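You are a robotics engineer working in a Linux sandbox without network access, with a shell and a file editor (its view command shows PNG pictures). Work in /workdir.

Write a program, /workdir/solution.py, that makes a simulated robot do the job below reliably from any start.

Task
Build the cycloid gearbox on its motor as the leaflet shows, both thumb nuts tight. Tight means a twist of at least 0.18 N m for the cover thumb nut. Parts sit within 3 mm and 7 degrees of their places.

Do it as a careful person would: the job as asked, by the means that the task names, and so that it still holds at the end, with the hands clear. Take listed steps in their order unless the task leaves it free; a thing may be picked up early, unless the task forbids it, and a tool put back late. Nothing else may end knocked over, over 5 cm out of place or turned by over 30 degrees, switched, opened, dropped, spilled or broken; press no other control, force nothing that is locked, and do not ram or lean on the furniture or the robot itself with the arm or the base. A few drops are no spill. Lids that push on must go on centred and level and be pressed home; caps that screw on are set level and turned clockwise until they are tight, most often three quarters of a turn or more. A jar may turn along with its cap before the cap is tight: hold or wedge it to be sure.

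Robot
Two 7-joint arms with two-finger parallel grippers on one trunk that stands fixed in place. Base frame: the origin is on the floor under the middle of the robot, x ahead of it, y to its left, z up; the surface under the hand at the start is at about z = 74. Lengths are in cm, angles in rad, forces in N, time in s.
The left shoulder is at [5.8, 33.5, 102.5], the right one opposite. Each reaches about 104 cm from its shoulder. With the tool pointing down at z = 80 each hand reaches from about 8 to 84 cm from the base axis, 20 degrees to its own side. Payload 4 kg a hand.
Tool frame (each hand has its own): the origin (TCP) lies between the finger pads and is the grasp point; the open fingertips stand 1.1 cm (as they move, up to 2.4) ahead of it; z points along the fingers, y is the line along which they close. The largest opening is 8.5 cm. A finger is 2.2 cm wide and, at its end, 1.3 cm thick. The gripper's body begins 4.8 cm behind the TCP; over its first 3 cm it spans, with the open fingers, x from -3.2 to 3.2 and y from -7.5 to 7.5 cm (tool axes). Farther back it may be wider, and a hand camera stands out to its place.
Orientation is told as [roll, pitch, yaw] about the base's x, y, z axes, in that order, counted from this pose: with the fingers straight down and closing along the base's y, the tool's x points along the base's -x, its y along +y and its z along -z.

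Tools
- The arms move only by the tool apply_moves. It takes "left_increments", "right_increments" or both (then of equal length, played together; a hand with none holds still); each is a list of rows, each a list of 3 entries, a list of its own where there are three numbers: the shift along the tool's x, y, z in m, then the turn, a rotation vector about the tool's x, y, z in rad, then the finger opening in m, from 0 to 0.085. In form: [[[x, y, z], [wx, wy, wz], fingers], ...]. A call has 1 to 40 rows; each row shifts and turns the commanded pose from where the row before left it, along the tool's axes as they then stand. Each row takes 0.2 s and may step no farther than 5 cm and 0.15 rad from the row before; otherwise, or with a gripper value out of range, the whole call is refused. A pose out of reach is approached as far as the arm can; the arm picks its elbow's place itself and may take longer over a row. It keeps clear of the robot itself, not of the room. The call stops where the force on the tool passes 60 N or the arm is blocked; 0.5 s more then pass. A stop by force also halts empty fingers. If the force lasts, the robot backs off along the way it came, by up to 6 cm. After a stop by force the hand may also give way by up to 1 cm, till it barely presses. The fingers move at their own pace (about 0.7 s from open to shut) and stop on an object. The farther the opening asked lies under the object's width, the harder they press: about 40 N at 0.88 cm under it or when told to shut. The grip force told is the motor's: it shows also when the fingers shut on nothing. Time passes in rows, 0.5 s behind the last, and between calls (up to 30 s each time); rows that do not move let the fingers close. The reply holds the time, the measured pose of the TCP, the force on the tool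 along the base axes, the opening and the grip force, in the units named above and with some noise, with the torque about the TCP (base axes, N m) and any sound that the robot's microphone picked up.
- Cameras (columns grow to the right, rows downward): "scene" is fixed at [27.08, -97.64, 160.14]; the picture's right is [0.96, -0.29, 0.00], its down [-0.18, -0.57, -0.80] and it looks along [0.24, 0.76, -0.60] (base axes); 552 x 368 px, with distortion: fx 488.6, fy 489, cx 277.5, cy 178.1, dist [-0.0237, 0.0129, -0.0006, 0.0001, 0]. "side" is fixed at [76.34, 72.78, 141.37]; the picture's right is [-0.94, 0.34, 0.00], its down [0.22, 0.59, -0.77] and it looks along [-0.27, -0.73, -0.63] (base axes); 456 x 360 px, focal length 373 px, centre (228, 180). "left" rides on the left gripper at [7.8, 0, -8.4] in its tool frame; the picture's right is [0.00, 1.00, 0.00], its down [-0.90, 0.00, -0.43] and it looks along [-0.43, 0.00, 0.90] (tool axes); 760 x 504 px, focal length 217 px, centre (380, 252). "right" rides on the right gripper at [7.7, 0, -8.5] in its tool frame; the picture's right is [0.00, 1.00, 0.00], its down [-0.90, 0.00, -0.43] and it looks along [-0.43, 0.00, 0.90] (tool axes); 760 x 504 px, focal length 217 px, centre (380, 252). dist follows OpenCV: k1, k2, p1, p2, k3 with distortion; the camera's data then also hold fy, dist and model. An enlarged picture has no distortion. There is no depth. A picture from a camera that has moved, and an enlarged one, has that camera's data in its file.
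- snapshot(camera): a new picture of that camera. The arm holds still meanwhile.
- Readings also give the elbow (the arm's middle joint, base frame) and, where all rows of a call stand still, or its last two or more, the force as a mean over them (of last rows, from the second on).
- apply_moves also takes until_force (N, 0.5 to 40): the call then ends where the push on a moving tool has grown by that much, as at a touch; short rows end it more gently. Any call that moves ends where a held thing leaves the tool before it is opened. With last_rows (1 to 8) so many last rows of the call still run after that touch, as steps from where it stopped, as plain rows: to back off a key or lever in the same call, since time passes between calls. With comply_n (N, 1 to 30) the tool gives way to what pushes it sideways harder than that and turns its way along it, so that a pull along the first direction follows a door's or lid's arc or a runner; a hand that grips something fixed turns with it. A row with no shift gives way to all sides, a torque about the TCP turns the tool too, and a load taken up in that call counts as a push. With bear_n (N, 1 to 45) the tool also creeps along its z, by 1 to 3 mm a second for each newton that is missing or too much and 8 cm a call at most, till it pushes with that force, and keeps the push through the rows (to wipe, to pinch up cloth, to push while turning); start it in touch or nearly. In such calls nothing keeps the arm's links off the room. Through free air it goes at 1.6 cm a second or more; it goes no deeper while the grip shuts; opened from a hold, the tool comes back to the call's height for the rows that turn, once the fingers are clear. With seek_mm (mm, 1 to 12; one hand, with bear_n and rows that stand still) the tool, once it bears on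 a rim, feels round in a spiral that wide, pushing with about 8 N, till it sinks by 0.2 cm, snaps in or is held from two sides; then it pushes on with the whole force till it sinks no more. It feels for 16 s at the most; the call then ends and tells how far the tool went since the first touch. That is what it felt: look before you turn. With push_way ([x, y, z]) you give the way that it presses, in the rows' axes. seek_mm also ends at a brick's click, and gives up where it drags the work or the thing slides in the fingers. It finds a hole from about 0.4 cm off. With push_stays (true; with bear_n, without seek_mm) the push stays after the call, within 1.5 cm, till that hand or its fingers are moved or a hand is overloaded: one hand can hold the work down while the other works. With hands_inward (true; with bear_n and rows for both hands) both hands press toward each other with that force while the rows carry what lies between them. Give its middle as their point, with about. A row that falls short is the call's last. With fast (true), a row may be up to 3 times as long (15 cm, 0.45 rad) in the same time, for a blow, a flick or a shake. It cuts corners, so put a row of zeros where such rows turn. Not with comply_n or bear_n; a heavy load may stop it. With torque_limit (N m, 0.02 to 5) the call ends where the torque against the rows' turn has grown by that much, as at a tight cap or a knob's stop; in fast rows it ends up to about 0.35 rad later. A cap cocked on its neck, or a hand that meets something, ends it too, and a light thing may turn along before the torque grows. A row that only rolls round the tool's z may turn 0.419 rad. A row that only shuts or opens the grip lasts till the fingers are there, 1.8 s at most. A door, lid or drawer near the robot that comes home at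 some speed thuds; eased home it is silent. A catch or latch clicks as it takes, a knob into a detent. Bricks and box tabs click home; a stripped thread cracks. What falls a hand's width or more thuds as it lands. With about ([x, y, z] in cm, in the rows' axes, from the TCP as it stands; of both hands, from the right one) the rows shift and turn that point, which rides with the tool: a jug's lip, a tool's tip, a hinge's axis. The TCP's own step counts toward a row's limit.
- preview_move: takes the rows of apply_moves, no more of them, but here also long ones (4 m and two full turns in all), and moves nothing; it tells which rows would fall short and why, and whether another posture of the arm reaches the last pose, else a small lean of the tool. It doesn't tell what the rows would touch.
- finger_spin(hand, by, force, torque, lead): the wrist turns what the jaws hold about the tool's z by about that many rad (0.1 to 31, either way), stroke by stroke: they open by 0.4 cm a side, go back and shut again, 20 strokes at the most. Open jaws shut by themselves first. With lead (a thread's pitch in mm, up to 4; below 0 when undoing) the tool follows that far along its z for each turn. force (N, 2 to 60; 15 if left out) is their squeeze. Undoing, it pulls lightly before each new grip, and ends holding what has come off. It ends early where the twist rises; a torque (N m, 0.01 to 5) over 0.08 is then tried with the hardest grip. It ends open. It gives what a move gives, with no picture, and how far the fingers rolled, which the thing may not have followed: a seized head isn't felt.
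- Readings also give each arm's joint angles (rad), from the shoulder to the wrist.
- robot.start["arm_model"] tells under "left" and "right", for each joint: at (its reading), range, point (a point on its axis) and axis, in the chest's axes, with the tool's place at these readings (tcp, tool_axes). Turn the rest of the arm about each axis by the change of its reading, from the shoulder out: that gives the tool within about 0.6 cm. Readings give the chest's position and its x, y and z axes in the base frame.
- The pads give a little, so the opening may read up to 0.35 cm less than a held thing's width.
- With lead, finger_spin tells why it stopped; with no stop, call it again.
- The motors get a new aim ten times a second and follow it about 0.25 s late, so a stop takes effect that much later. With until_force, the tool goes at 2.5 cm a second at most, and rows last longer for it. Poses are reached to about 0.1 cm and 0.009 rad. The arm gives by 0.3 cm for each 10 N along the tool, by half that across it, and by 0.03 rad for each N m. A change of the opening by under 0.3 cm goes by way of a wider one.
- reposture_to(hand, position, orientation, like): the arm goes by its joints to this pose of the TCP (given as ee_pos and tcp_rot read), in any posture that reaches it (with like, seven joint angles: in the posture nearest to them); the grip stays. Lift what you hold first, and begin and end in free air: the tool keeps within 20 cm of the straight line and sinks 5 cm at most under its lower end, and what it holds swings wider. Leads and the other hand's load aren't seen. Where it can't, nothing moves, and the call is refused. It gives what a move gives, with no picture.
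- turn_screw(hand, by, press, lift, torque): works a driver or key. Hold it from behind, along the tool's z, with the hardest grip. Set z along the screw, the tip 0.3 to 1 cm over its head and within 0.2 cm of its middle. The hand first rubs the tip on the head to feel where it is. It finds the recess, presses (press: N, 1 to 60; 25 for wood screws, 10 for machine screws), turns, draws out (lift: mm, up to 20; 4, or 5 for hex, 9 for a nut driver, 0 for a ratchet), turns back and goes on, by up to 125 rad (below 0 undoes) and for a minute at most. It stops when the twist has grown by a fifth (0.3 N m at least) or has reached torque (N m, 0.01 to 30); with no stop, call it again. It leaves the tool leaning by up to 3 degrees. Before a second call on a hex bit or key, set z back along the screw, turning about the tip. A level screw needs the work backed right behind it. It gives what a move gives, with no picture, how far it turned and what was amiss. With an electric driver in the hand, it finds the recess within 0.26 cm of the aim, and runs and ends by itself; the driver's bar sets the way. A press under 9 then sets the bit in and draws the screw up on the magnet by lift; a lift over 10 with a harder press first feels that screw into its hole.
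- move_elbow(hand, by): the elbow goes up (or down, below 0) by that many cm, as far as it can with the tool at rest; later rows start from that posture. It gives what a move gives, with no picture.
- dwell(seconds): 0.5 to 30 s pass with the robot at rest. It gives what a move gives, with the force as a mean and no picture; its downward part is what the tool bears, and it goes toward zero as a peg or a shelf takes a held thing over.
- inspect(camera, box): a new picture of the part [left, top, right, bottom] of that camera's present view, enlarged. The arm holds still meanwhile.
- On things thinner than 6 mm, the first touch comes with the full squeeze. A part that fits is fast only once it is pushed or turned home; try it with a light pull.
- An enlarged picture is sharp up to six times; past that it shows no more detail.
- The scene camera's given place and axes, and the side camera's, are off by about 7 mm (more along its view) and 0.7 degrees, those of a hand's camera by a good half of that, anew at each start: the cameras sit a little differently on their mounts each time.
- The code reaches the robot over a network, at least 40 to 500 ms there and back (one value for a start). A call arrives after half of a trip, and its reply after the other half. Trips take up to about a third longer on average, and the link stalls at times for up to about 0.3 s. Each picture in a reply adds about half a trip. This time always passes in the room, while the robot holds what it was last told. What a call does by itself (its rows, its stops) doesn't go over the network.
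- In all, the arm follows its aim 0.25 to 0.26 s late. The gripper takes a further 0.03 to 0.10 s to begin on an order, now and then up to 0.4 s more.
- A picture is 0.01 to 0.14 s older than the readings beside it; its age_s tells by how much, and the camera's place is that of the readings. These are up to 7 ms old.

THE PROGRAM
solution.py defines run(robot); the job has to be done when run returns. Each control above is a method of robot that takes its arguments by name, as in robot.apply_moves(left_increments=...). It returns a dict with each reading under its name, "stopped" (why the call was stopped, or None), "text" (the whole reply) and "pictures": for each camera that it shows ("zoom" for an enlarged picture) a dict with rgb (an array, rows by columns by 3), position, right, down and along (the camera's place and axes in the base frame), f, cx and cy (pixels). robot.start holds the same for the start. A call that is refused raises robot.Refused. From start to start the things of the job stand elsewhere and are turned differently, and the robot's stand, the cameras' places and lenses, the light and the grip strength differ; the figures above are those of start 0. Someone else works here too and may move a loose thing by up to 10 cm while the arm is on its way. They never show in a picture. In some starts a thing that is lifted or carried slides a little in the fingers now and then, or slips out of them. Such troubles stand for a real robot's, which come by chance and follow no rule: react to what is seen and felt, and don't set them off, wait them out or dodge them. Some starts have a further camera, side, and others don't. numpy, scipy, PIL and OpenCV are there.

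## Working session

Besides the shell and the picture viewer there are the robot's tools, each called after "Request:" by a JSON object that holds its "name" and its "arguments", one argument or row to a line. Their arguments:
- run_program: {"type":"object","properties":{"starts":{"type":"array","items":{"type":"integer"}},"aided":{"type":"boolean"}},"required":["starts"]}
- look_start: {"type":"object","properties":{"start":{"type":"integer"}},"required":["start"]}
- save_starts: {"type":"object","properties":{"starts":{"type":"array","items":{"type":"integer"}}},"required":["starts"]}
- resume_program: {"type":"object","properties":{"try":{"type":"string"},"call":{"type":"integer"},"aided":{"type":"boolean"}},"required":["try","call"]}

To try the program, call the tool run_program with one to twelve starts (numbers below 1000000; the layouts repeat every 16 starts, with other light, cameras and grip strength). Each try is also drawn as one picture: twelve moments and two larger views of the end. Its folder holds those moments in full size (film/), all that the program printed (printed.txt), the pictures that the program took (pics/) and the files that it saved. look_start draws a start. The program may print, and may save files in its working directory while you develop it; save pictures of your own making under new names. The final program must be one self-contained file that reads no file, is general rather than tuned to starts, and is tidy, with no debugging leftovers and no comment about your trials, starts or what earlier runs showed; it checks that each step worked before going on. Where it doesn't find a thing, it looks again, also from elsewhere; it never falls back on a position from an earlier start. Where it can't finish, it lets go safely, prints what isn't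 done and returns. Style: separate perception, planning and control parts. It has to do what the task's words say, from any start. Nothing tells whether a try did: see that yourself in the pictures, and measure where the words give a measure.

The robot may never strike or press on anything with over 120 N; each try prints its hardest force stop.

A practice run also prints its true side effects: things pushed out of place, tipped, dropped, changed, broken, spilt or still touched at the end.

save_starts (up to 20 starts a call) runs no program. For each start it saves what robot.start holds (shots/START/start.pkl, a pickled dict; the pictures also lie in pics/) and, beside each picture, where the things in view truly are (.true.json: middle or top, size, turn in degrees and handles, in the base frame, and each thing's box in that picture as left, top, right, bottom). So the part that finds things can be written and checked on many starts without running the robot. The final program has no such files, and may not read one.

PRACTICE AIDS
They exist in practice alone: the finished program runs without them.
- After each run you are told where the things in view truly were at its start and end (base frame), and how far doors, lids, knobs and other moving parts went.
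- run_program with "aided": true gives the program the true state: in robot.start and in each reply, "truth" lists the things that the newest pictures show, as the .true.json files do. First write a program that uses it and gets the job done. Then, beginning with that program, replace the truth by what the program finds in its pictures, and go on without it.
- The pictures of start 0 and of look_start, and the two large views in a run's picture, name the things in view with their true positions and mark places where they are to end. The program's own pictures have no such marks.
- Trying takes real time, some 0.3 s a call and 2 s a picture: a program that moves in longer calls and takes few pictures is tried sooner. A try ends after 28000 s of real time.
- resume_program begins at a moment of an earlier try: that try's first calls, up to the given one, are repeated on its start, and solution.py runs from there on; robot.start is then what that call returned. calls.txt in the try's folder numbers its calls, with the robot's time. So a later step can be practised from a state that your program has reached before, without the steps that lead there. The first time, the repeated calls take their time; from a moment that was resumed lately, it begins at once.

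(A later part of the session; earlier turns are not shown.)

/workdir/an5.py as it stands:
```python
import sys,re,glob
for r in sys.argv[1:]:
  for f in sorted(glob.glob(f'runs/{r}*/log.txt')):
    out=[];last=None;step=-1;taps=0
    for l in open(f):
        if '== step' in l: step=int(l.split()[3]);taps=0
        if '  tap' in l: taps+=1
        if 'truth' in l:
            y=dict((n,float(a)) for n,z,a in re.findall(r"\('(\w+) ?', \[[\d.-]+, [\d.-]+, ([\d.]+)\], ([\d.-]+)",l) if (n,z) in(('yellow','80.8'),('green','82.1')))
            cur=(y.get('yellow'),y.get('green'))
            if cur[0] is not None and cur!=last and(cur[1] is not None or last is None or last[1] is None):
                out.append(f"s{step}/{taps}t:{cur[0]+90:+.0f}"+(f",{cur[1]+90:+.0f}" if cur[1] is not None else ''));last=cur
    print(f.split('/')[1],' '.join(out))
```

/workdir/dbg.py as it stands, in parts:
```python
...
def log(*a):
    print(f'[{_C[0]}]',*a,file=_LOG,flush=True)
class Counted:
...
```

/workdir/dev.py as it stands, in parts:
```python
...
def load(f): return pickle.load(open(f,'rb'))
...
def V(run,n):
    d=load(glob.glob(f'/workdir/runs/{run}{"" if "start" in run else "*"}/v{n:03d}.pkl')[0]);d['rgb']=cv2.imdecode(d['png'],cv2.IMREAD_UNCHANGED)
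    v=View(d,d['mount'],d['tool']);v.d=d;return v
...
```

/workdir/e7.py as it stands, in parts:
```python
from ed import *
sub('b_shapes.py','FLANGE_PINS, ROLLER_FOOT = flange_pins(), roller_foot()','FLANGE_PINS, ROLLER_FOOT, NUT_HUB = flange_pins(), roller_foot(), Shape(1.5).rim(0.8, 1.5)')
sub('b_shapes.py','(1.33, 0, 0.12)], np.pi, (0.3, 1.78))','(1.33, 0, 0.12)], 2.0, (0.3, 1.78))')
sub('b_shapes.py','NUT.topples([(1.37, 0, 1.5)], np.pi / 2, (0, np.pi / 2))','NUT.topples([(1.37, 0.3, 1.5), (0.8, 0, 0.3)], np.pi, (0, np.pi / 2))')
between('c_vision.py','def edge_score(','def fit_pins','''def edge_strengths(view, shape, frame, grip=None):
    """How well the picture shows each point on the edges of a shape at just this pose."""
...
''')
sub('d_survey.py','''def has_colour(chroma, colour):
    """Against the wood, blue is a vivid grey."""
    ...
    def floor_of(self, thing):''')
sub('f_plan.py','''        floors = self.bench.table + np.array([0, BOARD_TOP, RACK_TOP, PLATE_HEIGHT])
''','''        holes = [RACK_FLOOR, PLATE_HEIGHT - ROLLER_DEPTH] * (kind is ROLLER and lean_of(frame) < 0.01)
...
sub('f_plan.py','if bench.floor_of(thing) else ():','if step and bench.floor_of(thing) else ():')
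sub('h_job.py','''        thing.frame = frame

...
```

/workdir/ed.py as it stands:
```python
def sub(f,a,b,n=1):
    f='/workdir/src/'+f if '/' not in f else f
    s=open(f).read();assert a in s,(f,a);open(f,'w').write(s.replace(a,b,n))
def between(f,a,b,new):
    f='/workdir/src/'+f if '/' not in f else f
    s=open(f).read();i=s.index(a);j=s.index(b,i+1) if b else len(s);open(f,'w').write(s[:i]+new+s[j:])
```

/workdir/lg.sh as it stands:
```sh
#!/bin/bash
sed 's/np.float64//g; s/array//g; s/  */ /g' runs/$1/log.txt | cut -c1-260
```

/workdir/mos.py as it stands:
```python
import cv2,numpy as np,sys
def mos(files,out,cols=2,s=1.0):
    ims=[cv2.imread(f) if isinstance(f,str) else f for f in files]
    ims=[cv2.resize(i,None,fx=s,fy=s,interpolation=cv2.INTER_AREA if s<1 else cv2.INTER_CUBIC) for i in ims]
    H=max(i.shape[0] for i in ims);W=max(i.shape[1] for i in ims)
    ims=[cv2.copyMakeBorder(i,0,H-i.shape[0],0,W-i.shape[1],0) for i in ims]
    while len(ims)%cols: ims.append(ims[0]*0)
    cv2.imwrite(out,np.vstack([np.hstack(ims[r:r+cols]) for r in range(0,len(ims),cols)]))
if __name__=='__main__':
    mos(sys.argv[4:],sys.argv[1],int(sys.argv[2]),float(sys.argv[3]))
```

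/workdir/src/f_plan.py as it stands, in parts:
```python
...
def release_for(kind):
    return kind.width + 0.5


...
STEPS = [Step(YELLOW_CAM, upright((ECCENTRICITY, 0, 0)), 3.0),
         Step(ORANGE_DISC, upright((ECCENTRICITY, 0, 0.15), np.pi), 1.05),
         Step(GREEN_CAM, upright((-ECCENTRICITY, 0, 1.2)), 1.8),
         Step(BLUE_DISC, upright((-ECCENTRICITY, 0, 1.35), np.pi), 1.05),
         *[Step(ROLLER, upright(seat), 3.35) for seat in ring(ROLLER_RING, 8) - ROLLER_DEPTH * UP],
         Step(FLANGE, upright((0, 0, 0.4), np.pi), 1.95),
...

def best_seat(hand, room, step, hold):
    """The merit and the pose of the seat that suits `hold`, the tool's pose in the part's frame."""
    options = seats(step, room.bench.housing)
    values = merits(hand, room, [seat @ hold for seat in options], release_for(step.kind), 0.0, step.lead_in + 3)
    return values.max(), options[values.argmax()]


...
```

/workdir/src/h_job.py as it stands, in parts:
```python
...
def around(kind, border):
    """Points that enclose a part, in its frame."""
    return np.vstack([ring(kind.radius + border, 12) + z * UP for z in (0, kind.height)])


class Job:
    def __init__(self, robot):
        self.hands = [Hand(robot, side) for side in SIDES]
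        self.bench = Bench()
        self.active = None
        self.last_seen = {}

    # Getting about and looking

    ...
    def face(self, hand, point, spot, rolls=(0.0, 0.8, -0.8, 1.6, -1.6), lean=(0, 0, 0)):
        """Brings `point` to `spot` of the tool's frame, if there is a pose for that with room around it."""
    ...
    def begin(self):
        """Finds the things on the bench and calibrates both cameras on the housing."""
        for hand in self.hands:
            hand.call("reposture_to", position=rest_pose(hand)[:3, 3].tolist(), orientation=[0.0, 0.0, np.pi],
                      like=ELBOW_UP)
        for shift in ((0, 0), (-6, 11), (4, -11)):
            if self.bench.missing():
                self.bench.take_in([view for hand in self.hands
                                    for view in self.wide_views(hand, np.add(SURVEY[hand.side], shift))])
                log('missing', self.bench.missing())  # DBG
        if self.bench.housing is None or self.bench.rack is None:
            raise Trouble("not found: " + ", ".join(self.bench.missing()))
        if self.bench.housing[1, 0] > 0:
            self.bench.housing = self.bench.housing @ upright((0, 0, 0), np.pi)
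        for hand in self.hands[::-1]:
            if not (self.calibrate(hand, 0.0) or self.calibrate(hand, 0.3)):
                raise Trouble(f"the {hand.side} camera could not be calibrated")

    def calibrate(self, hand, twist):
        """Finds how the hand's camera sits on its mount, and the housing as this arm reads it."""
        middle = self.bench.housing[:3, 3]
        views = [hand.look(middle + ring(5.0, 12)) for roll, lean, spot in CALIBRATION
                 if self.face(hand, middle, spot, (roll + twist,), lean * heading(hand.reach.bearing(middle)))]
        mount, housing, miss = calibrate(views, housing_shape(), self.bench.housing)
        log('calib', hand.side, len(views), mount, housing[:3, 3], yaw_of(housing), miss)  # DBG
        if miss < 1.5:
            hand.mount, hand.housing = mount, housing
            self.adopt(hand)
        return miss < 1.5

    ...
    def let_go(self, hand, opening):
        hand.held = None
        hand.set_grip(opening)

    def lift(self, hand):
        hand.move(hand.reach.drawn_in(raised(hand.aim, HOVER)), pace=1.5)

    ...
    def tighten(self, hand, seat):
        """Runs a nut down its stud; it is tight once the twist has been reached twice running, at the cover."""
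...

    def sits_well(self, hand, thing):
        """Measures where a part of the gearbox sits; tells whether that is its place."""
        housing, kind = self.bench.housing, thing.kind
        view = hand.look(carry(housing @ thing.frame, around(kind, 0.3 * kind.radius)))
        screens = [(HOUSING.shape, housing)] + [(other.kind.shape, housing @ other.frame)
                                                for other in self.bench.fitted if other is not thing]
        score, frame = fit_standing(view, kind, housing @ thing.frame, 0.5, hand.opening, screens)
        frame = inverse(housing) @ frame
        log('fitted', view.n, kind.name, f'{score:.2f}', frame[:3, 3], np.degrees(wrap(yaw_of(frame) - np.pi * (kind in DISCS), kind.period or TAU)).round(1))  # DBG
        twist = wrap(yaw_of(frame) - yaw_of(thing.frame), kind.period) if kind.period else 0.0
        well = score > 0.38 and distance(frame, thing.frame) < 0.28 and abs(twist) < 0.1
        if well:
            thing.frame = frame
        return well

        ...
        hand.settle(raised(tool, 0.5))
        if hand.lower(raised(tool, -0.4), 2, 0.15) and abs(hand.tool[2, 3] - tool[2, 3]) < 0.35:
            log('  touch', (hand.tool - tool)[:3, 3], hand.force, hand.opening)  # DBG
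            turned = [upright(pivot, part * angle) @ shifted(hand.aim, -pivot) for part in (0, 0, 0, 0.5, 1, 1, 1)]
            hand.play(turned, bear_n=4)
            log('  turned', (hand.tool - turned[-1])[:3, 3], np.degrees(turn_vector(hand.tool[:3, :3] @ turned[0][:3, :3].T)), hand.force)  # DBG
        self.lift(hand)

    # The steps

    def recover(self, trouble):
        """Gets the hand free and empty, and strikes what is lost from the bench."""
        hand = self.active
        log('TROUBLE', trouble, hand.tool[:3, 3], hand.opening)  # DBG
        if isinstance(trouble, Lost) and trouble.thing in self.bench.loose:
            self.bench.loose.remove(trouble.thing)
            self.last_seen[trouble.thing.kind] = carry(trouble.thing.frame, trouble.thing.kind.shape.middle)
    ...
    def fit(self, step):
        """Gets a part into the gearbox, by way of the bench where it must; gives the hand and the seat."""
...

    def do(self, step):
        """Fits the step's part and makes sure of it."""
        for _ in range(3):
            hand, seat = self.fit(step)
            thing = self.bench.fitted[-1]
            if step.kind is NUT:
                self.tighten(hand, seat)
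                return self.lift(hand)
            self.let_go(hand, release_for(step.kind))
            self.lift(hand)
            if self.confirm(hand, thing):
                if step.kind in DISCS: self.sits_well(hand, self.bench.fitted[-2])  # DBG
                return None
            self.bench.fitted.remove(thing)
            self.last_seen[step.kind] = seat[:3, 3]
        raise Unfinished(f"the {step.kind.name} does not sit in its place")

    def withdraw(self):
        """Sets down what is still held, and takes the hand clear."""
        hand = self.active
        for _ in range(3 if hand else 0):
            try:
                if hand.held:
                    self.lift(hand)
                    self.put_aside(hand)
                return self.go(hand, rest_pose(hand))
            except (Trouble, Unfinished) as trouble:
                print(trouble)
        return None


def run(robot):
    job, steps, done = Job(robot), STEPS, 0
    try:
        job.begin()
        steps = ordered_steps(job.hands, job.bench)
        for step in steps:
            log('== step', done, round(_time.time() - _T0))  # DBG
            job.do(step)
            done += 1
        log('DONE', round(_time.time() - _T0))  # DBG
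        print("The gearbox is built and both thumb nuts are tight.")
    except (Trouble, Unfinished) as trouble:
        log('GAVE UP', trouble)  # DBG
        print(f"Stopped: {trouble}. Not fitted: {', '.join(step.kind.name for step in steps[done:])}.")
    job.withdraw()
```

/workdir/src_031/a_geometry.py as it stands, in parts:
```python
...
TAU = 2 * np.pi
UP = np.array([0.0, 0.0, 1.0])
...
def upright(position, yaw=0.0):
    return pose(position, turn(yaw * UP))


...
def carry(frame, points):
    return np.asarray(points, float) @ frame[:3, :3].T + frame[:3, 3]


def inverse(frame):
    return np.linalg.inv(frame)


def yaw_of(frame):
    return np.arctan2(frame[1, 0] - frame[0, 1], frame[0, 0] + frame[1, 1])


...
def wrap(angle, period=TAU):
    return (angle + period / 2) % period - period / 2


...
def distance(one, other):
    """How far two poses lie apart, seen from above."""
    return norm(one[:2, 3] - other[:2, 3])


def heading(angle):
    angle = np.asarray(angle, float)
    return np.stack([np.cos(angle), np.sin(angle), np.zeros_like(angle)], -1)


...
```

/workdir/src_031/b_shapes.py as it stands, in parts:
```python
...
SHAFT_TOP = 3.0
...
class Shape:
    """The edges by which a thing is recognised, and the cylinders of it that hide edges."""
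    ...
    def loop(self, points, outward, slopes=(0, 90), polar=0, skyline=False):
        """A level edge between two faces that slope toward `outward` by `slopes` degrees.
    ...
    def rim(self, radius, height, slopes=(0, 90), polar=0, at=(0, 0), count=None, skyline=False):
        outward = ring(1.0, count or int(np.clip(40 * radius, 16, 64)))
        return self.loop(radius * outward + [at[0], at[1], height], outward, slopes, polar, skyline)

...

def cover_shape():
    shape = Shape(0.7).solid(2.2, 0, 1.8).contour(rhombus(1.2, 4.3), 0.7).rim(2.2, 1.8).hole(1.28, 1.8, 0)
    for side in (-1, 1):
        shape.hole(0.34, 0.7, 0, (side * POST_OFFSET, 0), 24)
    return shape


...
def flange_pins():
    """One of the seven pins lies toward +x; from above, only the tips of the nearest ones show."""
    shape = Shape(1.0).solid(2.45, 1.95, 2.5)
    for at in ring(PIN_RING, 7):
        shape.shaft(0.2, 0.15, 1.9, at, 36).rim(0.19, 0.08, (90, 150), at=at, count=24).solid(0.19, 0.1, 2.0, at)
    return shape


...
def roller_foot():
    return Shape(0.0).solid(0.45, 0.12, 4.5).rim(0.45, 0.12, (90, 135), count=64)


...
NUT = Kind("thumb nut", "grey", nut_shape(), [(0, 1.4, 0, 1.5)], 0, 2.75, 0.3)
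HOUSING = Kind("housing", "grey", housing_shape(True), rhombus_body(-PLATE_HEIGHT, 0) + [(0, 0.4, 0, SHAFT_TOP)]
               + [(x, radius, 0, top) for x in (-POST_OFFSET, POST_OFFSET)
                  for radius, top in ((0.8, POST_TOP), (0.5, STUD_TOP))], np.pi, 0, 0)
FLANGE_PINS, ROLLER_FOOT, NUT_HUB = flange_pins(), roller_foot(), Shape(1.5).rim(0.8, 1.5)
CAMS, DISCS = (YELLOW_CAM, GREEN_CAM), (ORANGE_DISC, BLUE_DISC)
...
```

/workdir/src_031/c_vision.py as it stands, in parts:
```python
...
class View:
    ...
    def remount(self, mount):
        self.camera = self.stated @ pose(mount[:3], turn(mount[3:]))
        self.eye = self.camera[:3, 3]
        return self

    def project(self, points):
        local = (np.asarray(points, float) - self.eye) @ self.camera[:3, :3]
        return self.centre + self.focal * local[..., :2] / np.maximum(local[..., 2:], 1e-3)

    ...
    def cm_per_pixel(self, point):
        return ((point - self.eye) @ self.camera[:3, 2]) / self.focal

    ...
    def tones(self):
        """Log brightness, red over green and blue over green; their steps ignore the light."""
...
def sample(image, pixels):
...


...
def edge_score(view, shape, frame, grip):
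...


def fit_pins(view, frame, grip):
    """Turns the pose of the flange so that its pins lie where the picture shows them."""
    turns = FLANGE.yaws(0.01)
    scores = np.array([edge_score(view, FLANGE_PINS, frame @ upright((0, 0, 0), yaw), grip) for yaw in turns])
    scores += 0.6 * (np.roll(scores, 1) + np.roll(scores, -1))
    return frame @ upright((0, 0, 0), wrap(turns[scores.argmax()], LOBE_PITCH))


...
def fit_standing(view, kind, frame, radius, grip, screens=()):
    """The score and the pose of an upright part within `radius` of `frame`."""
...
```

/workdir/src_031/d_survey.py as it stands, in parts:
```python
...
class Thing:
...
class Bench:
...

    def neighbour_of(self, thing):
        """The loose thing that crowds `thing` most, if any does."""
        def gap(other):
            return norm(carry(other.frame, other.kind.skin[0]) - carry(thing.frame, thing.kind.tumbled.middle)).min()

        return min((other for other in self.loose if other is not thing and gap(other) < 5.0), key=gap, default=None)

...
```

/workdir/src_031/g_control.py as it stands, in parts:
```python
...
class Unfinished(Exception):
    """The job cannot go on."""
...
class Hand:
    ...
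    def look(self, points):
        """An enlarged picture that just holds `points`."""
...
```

```bash
cd /workdir && cp src_031/*.py src/ && python3 - <<'E'
from ed import *
between('h_job.py','    def sits_well(self, hand, thing):','    # The steps','''    def sees_in_place(self, hand, thing):
        """Measures where a part of the gearbox sits; tells whether that is its place."""
        housing, kind = self.bench.housing, thing.kind
        view = hand.look(carry(housing @ thing.frame, around(kind, 0.3 * kind.radius)))
        screens = [(HOUSING.shape, housing)] + [(other.kind.shape, housing @ other.frame)
                                                for other in self.bench.fitted if other is not thing]
        score, frame = fit_standing(view, kind, housing @ thing.frame, 0.5, hand.opening, screens)
        frame = inverse(housing) @ frame
        log('fitted', view.n, kind.name, f'{score:.2f}', frame[:3, 3], np.degrees(wrap(yaw_of(frame) - np.pi * (kind in DISCS), kind.period or TAU)).round(1))  # DBG
        twist = wrap(yaw_of(frame) - yaw_of(thing.frame), kind.period) if kind.period else 0.0
        seen = score > 0.38 and distance(frame, thing.frame) < 0.28 and abs(twist) < 0.25
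        if seen:
            thing.frame = frame
        return seen

    def confirm(self, hand, thing):
        """Looks at a part of the gearbox, from above too where the hand's own place does not do."""
        if thing.kind not in CAMS + DISCS and self.sees_in_place(hand, thing):
            return True
        point = carry(self.bench.housing @ thing.frame, thing.kind.shape.middle)
        return any(self.face(hand, point, spot) and self.sees_in_place(hand, thing)
                   for spot in ((7.8, 0, 9), (3, 2, 9)))

    def check_work(self, hand, most_twist):
        """Looks at the part just fitted, and at the cam in a disc, which the disc may have pushed round.

        What does not sit right counts as not fitted, so its step is done again."""
        fitted = self.bench.fitted
        if not self.confirm(hand, fitted[-1]):
            self.last_seen[fitted[-1].kind] = (self.bench.housing @ fitted.pop().frame)[:3, 3]
        elif twist_of(fitted[-1]) > most_twist:
            self.bench.loosen(1)
        elif fitted[-1].kind in DISCS and self.confirm(hand, fitted[-2]) and twist_of(fitted[-2]) > most_twist:
            self.bench.loosen(2)

''')
between('h_job.py','    def do(self, step):','    def withdraw(self):','''    def do(self, step):
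        """Makes one try at a step; the last tries may use up more of the tolerance."""
        number = len(self.bench.fitted)
        self.tries[number] += 1
        if self.tries[number] > 5:
            raise Unfinished(f"the {step.kind.name} does not sit in its place")
        hand, seat = self.fit(step)
        if step.kind is NUT:
            self.tighten(hand, seat)
            self.lift(hand)
        else:
            self.let_go(hand, release_for(step.kind))
            self.lift(hand)
            self.check_work(hand, 0.065 + 0.01 * self.tries[number])

''')
sub('h_job.py','''        self.last_seen = {}
''','''        self.last_seen = {}
        self.tries = collections.Counter()
''')
sub('h_job.py',"self.last_seen[fitted[-1].kind] = (self.bench.housing @ fitted.pop().frame)[:3, 3]","lost = fitted.pop()\n            self.last_seen[lost.kind] = (self.bench.housing @ lost.frame)[:3, 3]")
between('h_job.py','def run(robot):',None,'''def run(robot):
    job, steps, done = Job(robot), STEPS, 0
    try:
        job.begin()
        steps = ordered_steps(job.hands, job.bench)
        while done < len(steps):
            log('== step', done, round(_time.time() - _T0))  # DBG
            job.do(steps[done])
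            done = len(job.bench.fitted)
        log('DONE', round(_time.time() - _T0))  # DBG
        print("The gearbox is built and both thumb nuts are tight.")
    except (Trouble, Unfinished) as trouble:
        log('GAVE UP', trouble)  # DBG
        print(f"Stopped: {trouble}. Not done: {', '.join(step.kind.name for step in steps[done:])}.")
    job.withdraw()
''')
sub('f_plan.py','''def best_seat(''','''def twist_of(thing):
    """How far a part of the gearbox is turned from the nearest way in which it should sit."""
    seat = next(step.seat for step in STEPS if step.kind is thing.kind)
    return abs(wrap(yaw_of(thing.frame) - yaw_of(seat), thing.kind.period)) if thing.kind.period else 0.0


def best_seat(''')
sub('d_survey.py','''    def neighbour_of(''','''    def loosen(self, count):
        """Counts the parts last fitted as loose things that lie on the housing."""
        for thing in [self.fitted.pop() for _ in range(count)]:
            self.loose.append(Thing(thing.kind, self.housing @ thing.frame))

    def neighbour_of(''')
E
cat > probe_undo.py <<'E'
_run=run
_os=ordered_steps
def ordered_steps(h,b): return _os(h,b)[:5]
_cw=Job.check_work
def check_work(self,hand,most):
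    n=len(self.bench.fitted)-1
    if n in(1,3) and self.tries[n]==1:
        _cw(self,hand,most)
        if len(self.bench.fitted)==n+1: log('FORCED');self.bench.loosen(2)
    else: _cw(self,hand,most)
Job.check_work=check_work
def run(robot):
    try: _run(Counted(robot))
    except Exception:
        import traceback;log(traceback.format_exc());raise
E
./mk.sh probe_undo.py
```

```text
(no output)
```

Request:
{"name": "run_program", "arguments": {
  "starts": [30,3,7,0],
  "aided": true
}}

```text
start 30: the program ran to its end; ended at 602 s after 313 calls; force stops 0; side effects: none; picture: runs/033_start30/film.png
truly, at the start (base frame, cm): yellow cam middle [72.1, 18.3, 74.6], turned -180.0 degrees; orange lobed disc middle [75.1, -6.1, 74.5], turned 131.0 degrees; green cam middle [47.3, -17.6, 74.6], turned -138.0 degrees; blue lobed disc middle [47.1, 3.0, 74.5], turned 118.0 degrees; ring roller middle [53.9, -34.2, 76.9], turned -92.0 degrees; ring roller middle [53.7, -38.4, 76.9], turned -92.0 degrees; ring roller middle [53.6, -42.6, 76.9], turned -92.0 degrees; ring roller middle [53.4, -46.8, 76.9], turned -92.0 degrees; ring roller middle [58.9, -34.5, 76.9], turned -92.0 degrees; ring roller middle [58.7, -38.6, 76.9], turned -92.0 degrees; ring roller middle [58.6, -42.8, 76.9], turned -92.0 degrees; ring roller middle [58.4, -47.0, 76.9], turned -92.0 degrees; output flange middle [61.1, 17.4, 76.9], turned -35.0 degrees; ball bearing middle [62.7, 2.6, 74.5], turned -121.0 degrees; gearbox cover middle [73.1, -31.2, 74.9], turned 74.0 degrees; cover thumb nut middle [48.7, -4.8, 74.7], turned 0.0 degrees
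truly, at the end (base frame, cm): yellow cam middle [58.4, -16.2, 80.8], turned -92.0 degrees; orange lobed disc middle [58.5, -16.2, 80.9], turned 167.0 degrees; green cam middle [58.4, -15.8, 82.1], turned -92.0 degrees; blue lobed disc middle [58.3, -15.7, 82.1], turned 116.0 degrees; ring roller middle [53.9, -34.2, 76.9], turned -92.0 degrees; ring roller middle [53.7, -38.4, 76.9], turned -92.0 degrees; ring roller middle [53.6, -42.6, 76.9], turned -92.0 degrees; ring roller middle [53.4, -46.8, 76.9], turned -92.0 degrees; ring roller middle [61.7, -16.0, 81.5], turned -115.0 degrees; ring roller middle [58.7, -38.6, 76.9], turned -92.0 degrees; ring roller middle [58.6, -42.8, 76.9], turned -92.0 degrees; ring roller middle [58.4, -47.0, 76.9], turned -92.0 degrees; output flange middle [61.1, 17.4, 76.9], turned -35.0 degrees; ball bearing middle [62.7, 2.6, 74.5], turned -121.0 degrees; gearbox cover middle [73.1, -31.2, 74.9], turned 74.0 degrees; cover thumb nut middle [48.7, -4.8, 74.7], turned 0.0 degrees
The gearbox is built and both thumb nuts are tight.

start 3: the program ran to its end; ended at 571 s after 277 calls; force stops 0; side effects: none; picture: runs/033_start3/film.png
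truly, at the start (base frame, cm): yellow cam middle [54.3, 41.8, 74.6], turned -121.0 degrees; orange lobed disc middle [90.8, 28.5, 74.5], turned 2.0 degrees; green cam middle [56.8, -7.1, 74.6], turned -89.0 degrees; blue lobed disc middle [51.6, 13.7, 74.5], turned 44.0 degrees; ring roller middle [56.0, -15.5, 76.9], turned -87.0 degrees; ring roller middle [56.2, -19.7, 76.9], turned -87.0 degrees; ring roller middle [56.4, -23.9, 76.9], turned -87.0 degrees; ring roller middle [56.6, -28.1, 76.9], turned -87.0 degrees; ring roller middle [61.0, -15.3, 76.9], turned -87.0 degrees; ring roller middle [61.2, -19.5, 76.9], turned -87.0 degrees; ring roller middle [61.4, -23.7, 76.9], turned -87.0 degrees; ring roller middle [61.6, -27.9, 76.9], turned -87.0 degrees; output flange middle [70.3, 16.5, 76.9], turned -5.0 degrees; ball bearing middle [75.8, -0.2, 74.5], turned 51.0 degrees; gearbox cover middle [77.6, -15.5, 74.9], turned 77.0 degrees; cover thumb nut middle [72.3, 28.3, 74.7], turned -19.0 degrees
truly, at the end (base frame, cm): yellow cam middle [63.4, 3.8, 80.8], turned -90.0 degrees; orange lobed disc middle [63.4, 3.8, 80.9], turned -38.0 degrees; green cam middle [63.4, 4.2, 82.1], turned -91.0 degrees; blue lobed disc middle [63.5, 4.3, 82.1], turned 65.0 degrees; ring roller middle [56.0, -15.5, 76.9], turned -87.0 degrees; ring roller middle [56.2, -19.7, 76.9], turned -87.0 degrees; ring roller middle [56.4, -23.9, 76.9], turned -87.0 degrees; ring roller middle [56.6, -28.1, 76.9], turned -87.0 degrees; ring roller middle [65.8, 6.3, 81.5], turned -155.0 degrees; ring roller middle [61.2, -19.5, 76.9], turned -87.0 degrees; ring roller middle [61.4, -23.7, 76.9], turned -87.0 degrees; ring roller middle [61.6, -27.9, 76.9], turned -87.0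 degrees; output flange middle [70.3, 16.5, 76.9], turned -5.0 degrees; ball bearing middle [75.8, -0.2, 74.5], turned 51.0 degrees; gearbox cover middle [77.6, -15.5, 74.9], turned 77.0 degrees; cover thumb nut middle [72.3, 28.3, 74.7], turned -19.0 degrees
The gearbox is built and both thumb nuts are tight.

start 7: the program ran to its end; ended at 666 s after 312 calls; force stops 0; side effects: none; picture: runs/033_start7/film.png
truly, at the start (base frame, cm): yellow cam middle [57.9, 24.3, 74.6], turned 51.0 degrees; orange lobed disc middle [74.2, 23.8, 74.5], turned -164.0 degrees; green cam middle [66.1, -28.2, 74.6], turned 117.0 degrees; blue lobed disc middle [87.5, 10.4, 74.5], turned 170.0 degrees; ring roller middle [58.5, -39.3, 76.9], turned -63.0 degrees; ring roller middle [60.4, -43.0, 76.9], turned -63.0 degrees; ring roller middle [62.3, -46.8, 76.9], turned -63.0 degrees; ring roller middle [64.2, -50.5, 76.9], turned -63.0 degrees; ring roller middle [63.0, -37.0, 76.9], turned -63.0 degrees; ring roller middle [64.9, -40.8, 76.9], turned -63.0 degrees; ring roller middle [66.8, -44.5, 76.9], turned -63.0 degrees; ring roller middle [68.6, -48.3, 76.9], turned -63.0 degrees; output flange middle [54.7, -21.0, 76.9], turned -92.0 degrees; ball bearing middle [64.6, 14.8, 74.5], turned -2.0 degrees; gearbox cover middle [83.1, -6.6, 74.9], turned 118.0 degrees; cover thumb nut middle [66.3, 4.0, 74.7], turned -86.0 degrees
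truly, at the end (base frame, cm): yellow cam middle [68.4, -16.2, 80.8], turned -93.0 degrees; orange lobed disc middle [68.5, -16.3, 80.9], turned 116.0 degrees; green cam middle [68.4, -15.8, 82.1], turned -92.0 degrees; blue lobed disc middle [68.3, -15.8, 82.1], turned 167.0 degrees; ring roller middle [58.5, -39.3, 76.9], turned -63.0 degrees; ring roller middle [60.4, -43.0, 76.9], turned -63.0 degrees; ring roller middle [62.3, -46.8, 76.9], turned -63.0 degrees; ring roller middle [64.2, -50.5, 76.9], turned -63.0 degrees; ring roller middle [71.7, -16.0, 81.5], turned -26.0 degrees; ring roller middle [64.9, -40.8, 76.9], turned -63.0 degrees; ring roller middle [66.8, -44.5, 76.9], turned -63.0 degrees; ring roller middle [68.6, -48.3, 76.9], turned -63.0 degrees; output flange middle [54.7, -21.0, 76.9], turned -92.0 degrees; ball bearing middle [64.6, 14.8, 74.5], turned -2.0 degrees; gearbox cover middle [83.1, -6.6, 74.9], turned 118.0 degrees; cover thumb nut middle [66.3, 4.0, 74.7], turned -86.0 degrees
The gearbox is built and both thumb nuts are tight.

start 0: the program ran to its end; ended at 721 s after 320 calls; force stops 0; side effects: none; picture: runs/033_start0/film.png
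truly, at the start (base frame, cm): yellow cam middle [71.2, -3.4, 74.6], turned -17.0 degrees; orange lobed disc middle [55.8, 7.6, 74.5], turned -151.0 degrees; green cam middle [44.6, -10.2, 74.6], turned -2.0 degrees; blue lobed disc middle [49.3, 23.2, 74.5], turned -172.0 degrees; ring roller middle [46.0, -24.9, 76.9], turned -71.0 degrees; ring roller middle [47.3, -28.9, 76.9], turned -71.0 degrees; ring roller middle [48.6, -32.9, 76.9], turned -71.0 degrees; ring roller middle [50.0, -36.9, 76.9], turned -71.0 degrees; ring roller middle [50.7, -23.3, 76.9], turned -71.0 degrees; ring roller middle [52.0, -27.3, 76.9], turned -71.0 degrees; ring roller middle [53.4, -31.3, 76.9], turned -71.0 degrees; ring roller middle [54.7, -35.3, 76.9], turned -71.0 degrees; output flange middle [59.8, 38.6, 76.9], turned 89.0 degrees; ball bearing middle [64.2, -19.1, 74.5], turned -109.0 degrees; gearbox cover middle [76.2, -24.8, 74.9], turned 56.0 degrees; cover thumb nut middle [55.9, 21.9, 74.7], turned 172.0 degrees
truly, at the end (base frame, cm): yellow cam middle [58.4, -6.2, 80.8], turned -91.0 degrees; orange lobed disc middle [58.5, -6.1, 80.9], turned -141.0 degrees; green cam middle [58.4, -5.8, 82.1], turned -88.0 degrees; blue lobed disc middle [58.4, -5.8, 82.1], turned 167.0 degrees; ring roller middle [46.0, -24.9, 76.9], turned -71.0 degrees; ring roller middle [47.3, -28.9, 76.9], turned -71.0 degrees; ring roller middle [48.6, -32.9, 76.9], turned -71.0 degrees; ring roller middle [50.0, -36.9, 76.9], turned -71.0 degrees; ring roller middle [60.7, -3.6, 81.5], turned -125.0 degrees; ring roller middle [52.0, -27.3, 76.9], turned -71.0 degrees; ring roller middle [53.4, -31.3, 76.9], turned -71.0 degrees; ring roller middle [54.7, -35.3, 76.9],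 turned -71.0 degrees; output flange middle [59.8, 38.6, 76.9], turned 89.0 degrees; ball bearing middle [64.2, -19.1, 74.5], turned -109.0 degrees; gearbox cover middle [76.2, -24.8, 74.9], turned 56.0 degrees; cover thumb nut middle [55.9, 21.9, 74.7], turned 172.0 degrees
The gearbox is built and both thumb nuts are tight.
```

```bash
cd /workdir; python3 an5.py 033; for s in 0 7; do ./lg.sh 033_start$s | grep 'TROUBLE\|STOP\|SOUND\|FORCED\|== step\|down\|grip\|fitted.*cam' | cut -c1-110 | tr '\n' ';' | sed 's/grip \([0-9.]*\) [^;]*;/g\1 /g; s/down True [^;]*;/D /g; s/\[[0-9]*\] //g'; echo; done; grep -h 'TROUBLE\|STOP\|SOUND' runs/033*/log.txt | cut -c1-150
```

```text
033_start0 s0/0t:-1 s1/5t:-6 s1/9t:-9 s1/10t:-10 s1/11t:-12 s1/12t:-14 s0/0t:-13 s0/0t:-12 s0/7t:-2 s2/3t:-2,+0 s3/1t:-2,-1 s2/0t:-1,+0 s2/0t:-1,-2 s2/0t:-1,+2
033_start3 s0/0t:+2 s1/1t:+1 s0/0t:+2 s0/1t:-2 s1/2t:+0 s2/3t:+0,+0 s2/0t:+0,+5 s2/12t:+0,-1
033_start30 s0/0t:-1 s0/0t:-2 s0/0t:-3 s0/0t:-1 s1/4t:-2 s2/3t:-2,-1 s3/1t:-2,-2 s3/2t:-2,-5 s3/3t:-2,-4 s2/0t:-2,-5 s2/0t:-2,-10 s2/2t:-2,-2 s3/2t:-2,-1 s3/3t:-2,-2
033_start7 s0/3t:+0 s0/0t:-1 s0/0t:-3 s1/4t:-2 s2/1t:-3,+0 s3/1t:-3,-2 s2/0t:-3,-1 s3/0t:-3,-2
== step 0 164;g2.17 D TROUBLE the yellow cam is not where it was [64.75 8.96 80.7 ] 3.33;g2.19 fitted 31 yellow cam 0.72 [ 0.229 0.012 -0. ] -0.4;== step 1 281;g5.68 fitted 35 yellow cam 0.69 [ 0.17 -0.059 -0. ] -12.9;== step 0 374;g5.69 D g2.2 D g2.13 fitted 38 yellow cam 0.72 [ 0.215 -0.011 -0. ] -1.4;== step 1 503;g5.66 fitted 42 yellow cam 0.69 [ 0.23 0.016 -0. ] -1.2;== step 2 553;g2.13 fitted 45 green cam 0.72 [-0.153 -0.005 1.2 ] 0.1;== step 3 612;g5.67 fitted 49 green cam 0.68 [-0.158 0.018 1.2 ] -1.1;FORCED;== step 2 682;g5.75 D g2.21 D g2.2 fitted 52 green cam 0.68 [-0.243 0.017 1.2 ] 1.9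;== step 3 784;g5.67 fitted 56 green cam 0.70 [-0.196 0.058 1.2 ] 1.6;== step 4 839;g0.99 
== step 0 178;g2.19 D g2.19 fitted 26 yellow cam 0.70 [ 0.212 0.031 -0. ] 0.1;== step 1 260;g5.67 D g5.69 fitted 31 yellow cam 0.67 [ 0.192 0.003 -0. ] 0.3;FORCED;== step 0 337;g5.69 D g2.15 D g2.15 fitted 34 yellow cam 0.71 [ 0.171 0.033 -0. ] -2.9;== step 1 429;g5.69 fitted 38 yellow cam 0.67 [ 0.165 0.042 -0. ] -2.1;== step 2 483;g2.18 fitted 41 green cam 0.72 [-0.239 0.034 1.2 ] 0.1;== step 3 546;g5.67 D g5.67 fitted 46 green cam 0.68 [-0.208 0.062 1.2 ] -2.2;FORCED;== step 2 636;g5.67 D g2.58 D g2.18 fitted 49 green cam 0.72 [-0.23 0.055 1.2 ] -1.3;== step 3 730;g5.7 fitted 53 green cam 0.67 [-0.225 0.047 1.2 ] -2.4;== step 4 779;g0.98 
[67] TROUBLE the yellow cam is not where it was [64.75  8.96 80.7 ] 3.33
```

```bash
cd /workdir && python3 an6.py 028 029 030 | tail -7;  python3 an6.py 031 033 | tail -16; ./lg.sh 033_start0 | sed -n '/== step 1/,/== step 0/p' | grep 'tap\|hold\|held' | head -16 | cut -c1-120
```

```text
30_9 s4 a90 n1 rad 0.01 tan -0.06 F -0.9 seen -0.00 dy +0 dg +0
74 taps [ 0 61  6  6  1] rad 0.025 0.036
-1 -0.05 1 mean|dg| 0.0 taps 2.0
-0.05 0 22 mean|dg| 0.73 taps 1.5
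0 0.04 22 mean|dg| 0.91 taps 1.2
0.04 0.08 27 mean|dg| 0.78 taps 1.1
0.08 1 2 mean|dg| 0.5 taps 2.0
31_21 s4 a90 n1 rad -0.04 tan -0.02 F -0.1 seen -0.05 dy +0 dg +0
31_23 s4 a90 n1 rad 0.07 tan -0.03 F 1.2 seen -0.01 dy +0 dg +0
31_25 s4 a90 n1 rad 0.02 tan 0.00 F -1.3 seen -0.01 dy +0 dg +0
31_30 s4 a90 n1 rad -0.01 tan -0.09 F -1.8 seen -0.06 dy +0 dg +0
33_0 s4 a135 n1 rad 0.03 tan -0.05 F 0.1 seen 0.03 dy +0 dg +0
33_3 s4 a135 n2 rad 0.02 tan 0.02 F -0.1 seen 0.01 dy +0 dg +0
33_30 s4 a90 n1 rad -0.04 tan -0.02 F 0.8 seen -0.06 dy +0 dg +0
33_7 s4 a90 n1 rad -0.00 tan -0.05 F -0.4 seen -0.07 dy +0 dg +0
36 taps [ 0 34  2] rad 0.02 0.045
-1 -0.05 2 mean|dg| 0.0 taps 1.0
-0.05 0 9 mean|dg| 0.0 taps 1.0
0 0.04 15 mean|dg| 0.0 taps 1.1
0.04 0.08 6 mean|dg| 0.0 taps 1.0
0.08 1 4 mean|dg| 0.25 taps 1.0
[103] hold 33 0.72 [ 0.08 -0.012 0. 0. 0. -0. ] 5.68 abs [ 0.034 -0.134 2.243]
[103] theld [0.09 0.17 0.01] tilt 0 0.3
[107] tap [ 0.012 -0.029] [-0.025 -0.156 1.089] True [-0.1 -1.2 0.1] [ 0.002 -0.006 0.002]
[108] tap [ 0.012 -0.029] [0.045 0.034 0.959] True [0. 0. 0.2] [ 0.002 -0.006 0.002]
[109] tap [ 0.012 -0.029] [ 0.055 -0.076 0.989] True [ 0.4 -0.4 0. ] [ 0.002 -0.006 0.002]
[110] tap [ 0.002 -0.019] [ 0.026 -0.022 0.99 ] True [ 0.3 -0.2 -0.2] [ 0.004 -0.006 0.001]
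[111] tap [-0.018 -0.019] [-0.075 0.044 0.979] True [-0.4 -0.5 0.5] [ 0.002 -0.006 0.002]
[112] tap [-0.018 -0.019] [-0.005 -0.056 0.979] True [ 0. -0.9 0.3] [ 0.002 -0.006 0.002]
[113] tap [-0.018 0.001] [ 0.015 -0.016 0.979] True [-0.8 0. 0.6] [ 0.002 -0.006 0.002]
[114] tap [-0.028 0.001] [ 0.028 -0.003 0.979] True [-0.2 -0.4 0.6] [ 0.004 -0.007 0.001]
[115] tap [-0.028 0.001] [-0.043 0.013 0.989] True [ 0.3 -0.9 -0.2] [ 0.002 -0.007 0. ]
[116] tap [-0.038 -0.039] [-0.017 -0.016 0.94 ] True [ 0.6 -0.5 -0.9] [ 0.002 -0.005 0.001]
[117] tap [0.002 0.051] [-0.043 0.023 0.989] True [-0.7 -0.5 0.7] [ 0.002 -0.007 0. ]
[118] tap [0.012 0.051] [0.088 0.048 0.979] True [ 0.2 -0.7 1. ] [ 0.004 -0.007 0. ]
[119] tap [0.012 0.051] [-0.013 0.063 0.049] True [ 0.7 -0.4 1. ] [ 0.002 -0.007 0. ]
[182] hold 40 0.73 [-0.026 -0.003 0. -0. -0. -0.003] 5.66 abs [-0.057 0.115 2.247]
```

```bash
cd /workdir && python3 - <<'E'
from ed import *
sub('h_job.py',"abs(twist) < 0.25","abs(twist) < 0.7")
between('h_job.py','''        elif fitted[-1].kind in DISCS and''','    # The steps','''        elif fitted[-1].kind in DISCS and (not self.confirm(hand, fitted[-2]) or twist_of(fitted[-2]) > most_twist):
            self.bench.loosen(2)

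''')
E
python3 - <<'E'
from dev import *
ims=[]
for r in ('033_start0','031_start25'):
  for n in range(7,30):
    try: v=V(r,n)
    except Exception: continue
    if 'calibrate' not in v.d['who'] and '<listcomp>' not in v.d['who']: continue
    if 'wide_views' in v.d['who']: continue
    if v.d['side']!='right': continue
    w=V(r,31);h=w.d['housing'];v.remount(w.d['mount'])
    if w.d['side']!='right': w=V(r,45);h=w.d['housing'];v.remount(w.d['mount'])
    c=v.project(carry(h,[0,0,2.6]));k=1.1/v.cm_per_pixel(h[:3,3]+[0,0,3])
    im=v.rgb[int(c[1]-k):int(c[1]+k),int(c[0]-k):int(c[0]+k),::-1]
    ims.append(cv2.resize(im,(170,170),interpolation=cv2.INTER_CUBIC))
print(len(ims))
cv2.imwrite('v/a.png',np.vstack([np.hstack(ims[:8]),np.hstack(ims[8:16])]))
E
```

```text
16
```

View /workdir/v/a.png

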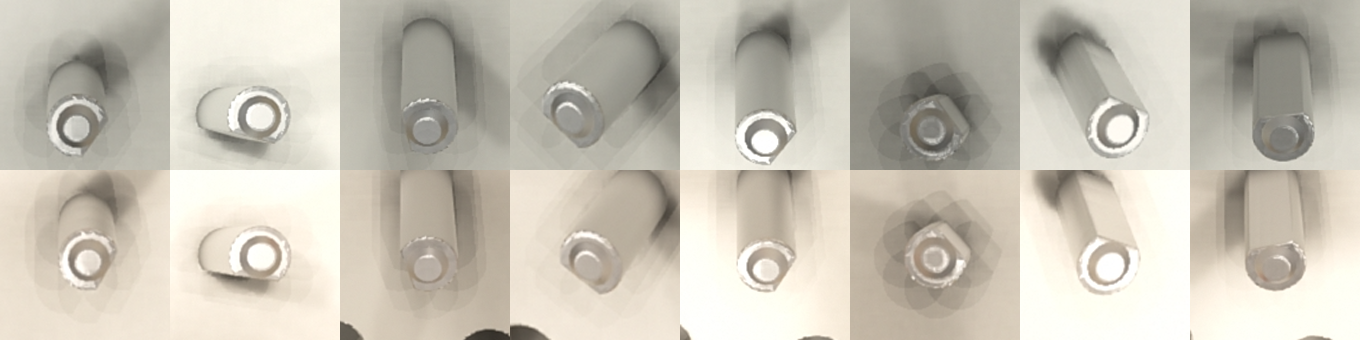

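```bash
cd /workdir && cat > t37.py <<'E'
from dev import *
import re
def shaft_end(flat,r,z):
    across=np.linspace(-0.22,0.22,12)[:,None]*[0,1,0]
    arc=heading(np.pi+np.linspace(-0.55,0.55,12))
    return Shape(SHAFT_TOP).loop(across+[flat,0,z],np.tile([1.,0,0],(12,1))).loop(r*arc+z*UP,arc)
P=[(f,r,z) for f in(.28,.31,.34) for r in(.41,.44) for z in (2.95,3.0)]
res=[]
for f in sorted(glob.glob('runs/0[23][1689]_*/log.txt')):
    r=f.split('/')[1];txt=open(f).read()
    for side,n,m,p,y in re.findall(r'calib (\w+) (\d+) \[(.*?)\] \[(.*?)\] (\S+)',txt):
        m=np.array(m.split(),float);h=upright(np.array(p.split(),float),float(y));vs=[]
        for k in range(5,36):
            try: d=load(f'runs/{r}/v{k:03d}.pkl')
            except Exception: continue
            if 'calibrate' in d['who'] and d['side']==side: vs.append(V(r,k).remount(m))
        if not vs: continue
        res.append([np.mean([edge_score(v,shaft_end(*q),h,None)-edge_score(v,shaft_end(*q),h@upright((0,0,0),np.pi),None) for v in vs]) for q in P])
res=np.array(res);print(len(res))
for q,c in zip(P,res.T): print(q,c.mean().round(3),c.std().round(3),c.min().round(3))
E
python3 t37.py
```

```text
30
(0.28, 0.41, 2.95) 0.059 0.046 -0.044
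(0.28, 0.41, 3.0) 0.002 0.047 -0.077
(0.28, 0.44, 2.95) -0.003 0.038 -0.08
(0.28, 0.44, 3.0) -0.037 0.04 -0.11
(0.31, 0.41, 2.95) 0.005 0.046 -0.091
(0.31, 0.41, 3.0) -0.025 0.048 -0.138
(0.31, 0.44, 2.95) -0.057 0.043 -0.135
(0.31, 0.44, 3.0) -0.064 0.044 -0.154
(0.34, 0.41, 2.95) -0.023 0.036 -0.09
(0.34, 0.41, 3.0) -0.028 0.037 -0.091
(0.34, 0.44, 2.95) -0.085 0.037 -0.139
(0.34, 0.44, 3.0) -0.067 0.035 -0.144
```

```bash
cd /workdir && cat > t38.py <<'E'
from dev import *
import re
def sets():
  for f in sorted(glob.glob('runs/0[23][1689]_*/log.txt')):
    r=f.split('/')[1];txt=open(f).read()
    for side,n,m,p,y in re.findall(r'calib (\w+) (\d+) \[(.*?)\] \[(.*?)\] (\S+)',txt):
        m=np.array(m.split(),float);h=upright(np.array(p.split(),float),float(y));vs=[]
        for k in range(5,36):
            try: d=load(f'runs/{r}/v{k:03d}.pkl')
            except Exception: continue
            if 'calibrate' in d['who'] and d['side']==side: vs.append(V(r,k).remount(m))
        if vs: yield r,vs,h
if __name__=='__main__':
  g=np.arange(-.7,.7,.007);x,y=np.meshgrid(g,-g);rows=[]
  for i,(r,vs,h) in enumerate(sets()):
    if i%5: continue
    rows.append(np.vstack([np.mean([sample(v.rgb,v.project(carry(h,np.dstack([x,y,0*x+z])))) for v in vs],0)[...,::-1] for z in(2.9,3.0,3.1)]))
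  im=np.hstack(rows).astype(np.uint8);cv2.imwrite('v/a.png',im)
E
python3 t38.py
```

```text
(no output)
```

View /workdir/v/a.png

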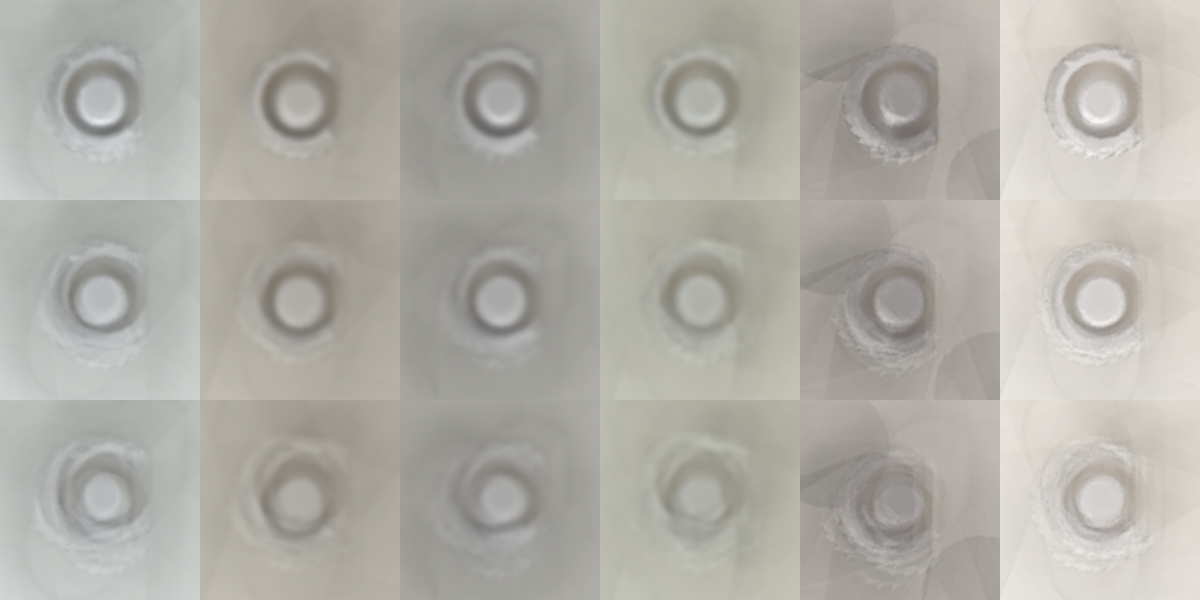

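```bash
cd /workdir && cat > t37.py <<'E'
from t38 import *
def arc(r,z,w):
    a=heading(np.pi+np.linspace(-w,w,12))
    return Shape(SHAFT_TOP).loop(r*a+z*UP,a)
def bright(v,h,r,z,w):
    a=heading(np.linspace(-w,w,9))*r
    return np.subtract(*sample(v.tones[...,0],v.project(carry(h,[-a+z*UP,a+z*UP])))).mean()
P=[(r,z,w) for r in(.36,.38,.40) for z in(2.87,2.92) for w in (.5,)]
Q=[(r,z,w) for r in(.31,.33,.35) for z in(2.87,2.92) for w in (.4,)]
res=[];rq=[]
for r,vs,h in sets():
    res.append([np.mean([edge_score(v,arc(*q),h,None)-edge_score(v,arc(*q),h@upright((0,0,0),np.pi),None) for v in vs]) for q in P])
    rq.append([np.mean([bright(v,h,*q) for v in vs]) for q in Q])
for PP,rr in((P,res),(Q,rq)):
  for q,c in zip(PP,np.array(rr).T): print(q,c.mean().round(3),c.std().round(3),np.sort(c)[:3].round(3))
E
python3 t37.py
```

```text
(0.36, 2.87, 0.5) 0.255 0.073 [0.101 0.127 0.162]
(0.36, 2.92, 0.5) 0.272 0.065 [0.129 0.164 0.197]
(0.38, 2.87, 0.5) 0.291 0.053 [0.2   0.217 0.23 ]
(0.38, 2.92, 0.5) 0.293 0.047 [0.212 0.216 0.224]
(0.4, 2.87, 0.5) 0.272 0.052 [0.169 0.186 0.207]
(0.4, 2.92, 0.5) 0.24 0.053 [0.123 0.13  0.141]
(0.31, 2.87, 0.4) 0.07 0.047 [-0.039 -0.007  0.006]
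(0.31, 2.92, 0.4) 0.044 0.047 [-0.084 -0.019 -0.016]
(0.33, 2.87, 0.4) 0.035 0.047 [-0.061 -0.039 -0.031]
(0.33, 2.92, 0.4) 0.016 0.049 [-0.087 -0.052 -0.047]
(0.35, 2.87, 0.4) -0.002 0.044 [-0.074 -0.068 -0.06 ]
(0.35, 2.92, 0.4) 0.005 0.051 [-0.085 -0.067 -0.066]
```

```bash
cd /workdir && python3 - <<'E'
from ed import *
sub('h_job.py','''        if self.bench.housing[1, 0] > 0:
            self.bench.housing = self.bench.housing @ upright((0, 0, 0), np.pi)
''','')
sub('h_job.py','''            hand.mount, hand.housing = mount, housing
''','''            hand.mount, hand.housing = mount, fit_flat([view.remount(mount) for view in views], housing)
            log('flat', yaw_of(hand.housing))  # DBG
''')
sub('b_shapes.py','''def cover_shape():''','''def shaft_back():
    """The arc of the shaft's end that lies opposite its flat."""
    outward = heading(np.pi + np.linspace(-0.5, 0.5, 12))
    return Shape(SHAFT_TOP).loop(0.38 * outward + 2.9 * UP, outward)


def cover_shape():''')
sub('b_shapes.py','FLANGE_PINS, ROLLER_FOOT, NUT_HUB = flange_pins(), roller_foot(), Shape(1.5).rim(0.8, 1.5)','FLANGE_PINS, ROLLER_FOOT, SHAFT_BACK, NUT_HUB = flange_pins(), roller_foot(), shaft_back(), Shape(1.5).rim(0.8, 1.5)')
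sub('c_vision.py','''def fit_pins(''','''def fit_flat(views, housing):
    """Turns the pose of the housing so that its x points the way of the shaft's flat."""
    return max((housing, housing @ upright((0, 0, 0), np.pi)),
               key=lambda frame: sum(edge_score(view, SHAFT_BACK, frame, None) for view in views))


def fit_pins(''')
E
cat > final.sh <<'E'
#!/bin/bash
cat src/[a-h]_*.py | grep -v '# DBG$' | python3 -c "import sys;sys.stdout.write(sys.stdin.read().rstrip()+'\n')" > solution.py
python3 -m py_compile solution.py; python3 -m pyflakes solution.py; awk 'length>120{print FILENAME": "FNR": "length}' solution.py; grep -n 'log(\|dbg\|DBG\|_time' solution.py
E
chmod +x final.sh; ./final.sh; wc -l solution.py; python3 - <<'E'
import ast,re
s=open('/workdir/solution.py').read();t=ast.parse(s)
names=set()
for n in ast.walk(t):
    if isinstance(n,(ast.FunctionDef,ast.ClassDef)): names.add(n.name)
for n in t.body:
    if isinstance(n,ast.Assign):
        for x in ast.walk(n.targets[0]):
            if isinstance(x,ast.Name): names.add(x.id)
print([n for n in names if len(re.findall(r'\b'+n+r'\b',s))<2])
attrs=set(re.findall(r'self\.(\w+)',s));print([a for a in attrs if len(re.findall(r'\.'+a+r'\b',s))<2])
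for f in ast.walk(t):
    if isinstance(f,ast.FunctionDef):
        st={x.id for x in ast.walk(f) if isinstance(x,ast.Name) and isinstance(x.ctx,ast.Store)}|{a.arg for a in f.args.args}
        ld={x.id for x in ast.walk(f) if isinstance(x,ast.Name) and isinstance(x.ctx,ast.Load)}
        if st-ld-{'_'}: print(f.name,st-ld-{'_'})
E
```

```text
solution.py: 650: 126
solution.py: 964: 121
solution.py: 1888: 121
398:            logs = np.log(cv2.GaussianBlur(self.rgb.astype(np.float32), (0, 0), 0.8) + level)
2027 solution.py
[]
['start_nut', 'put_in', 'rays', 'pin_down', 'reply', 'find_rack', 'layer', 'examine', 'commonest_tone', 'likely_places', 'map_surroundings', 'groups', 'look_for', 'fit', 'feed_roller', 'line_up', 'view_from', 'tighten', 'check_work', 'recover', 'take', 'check_hold']
patches {'count'}
check_hold {'self'}
let_go {'self'}
lift {'self'}
set_down {'touched'}
feed {'self', 'touched'}
start_nut {'self'}
tighten {'self'}
python3.13: No module named pyflakes
```

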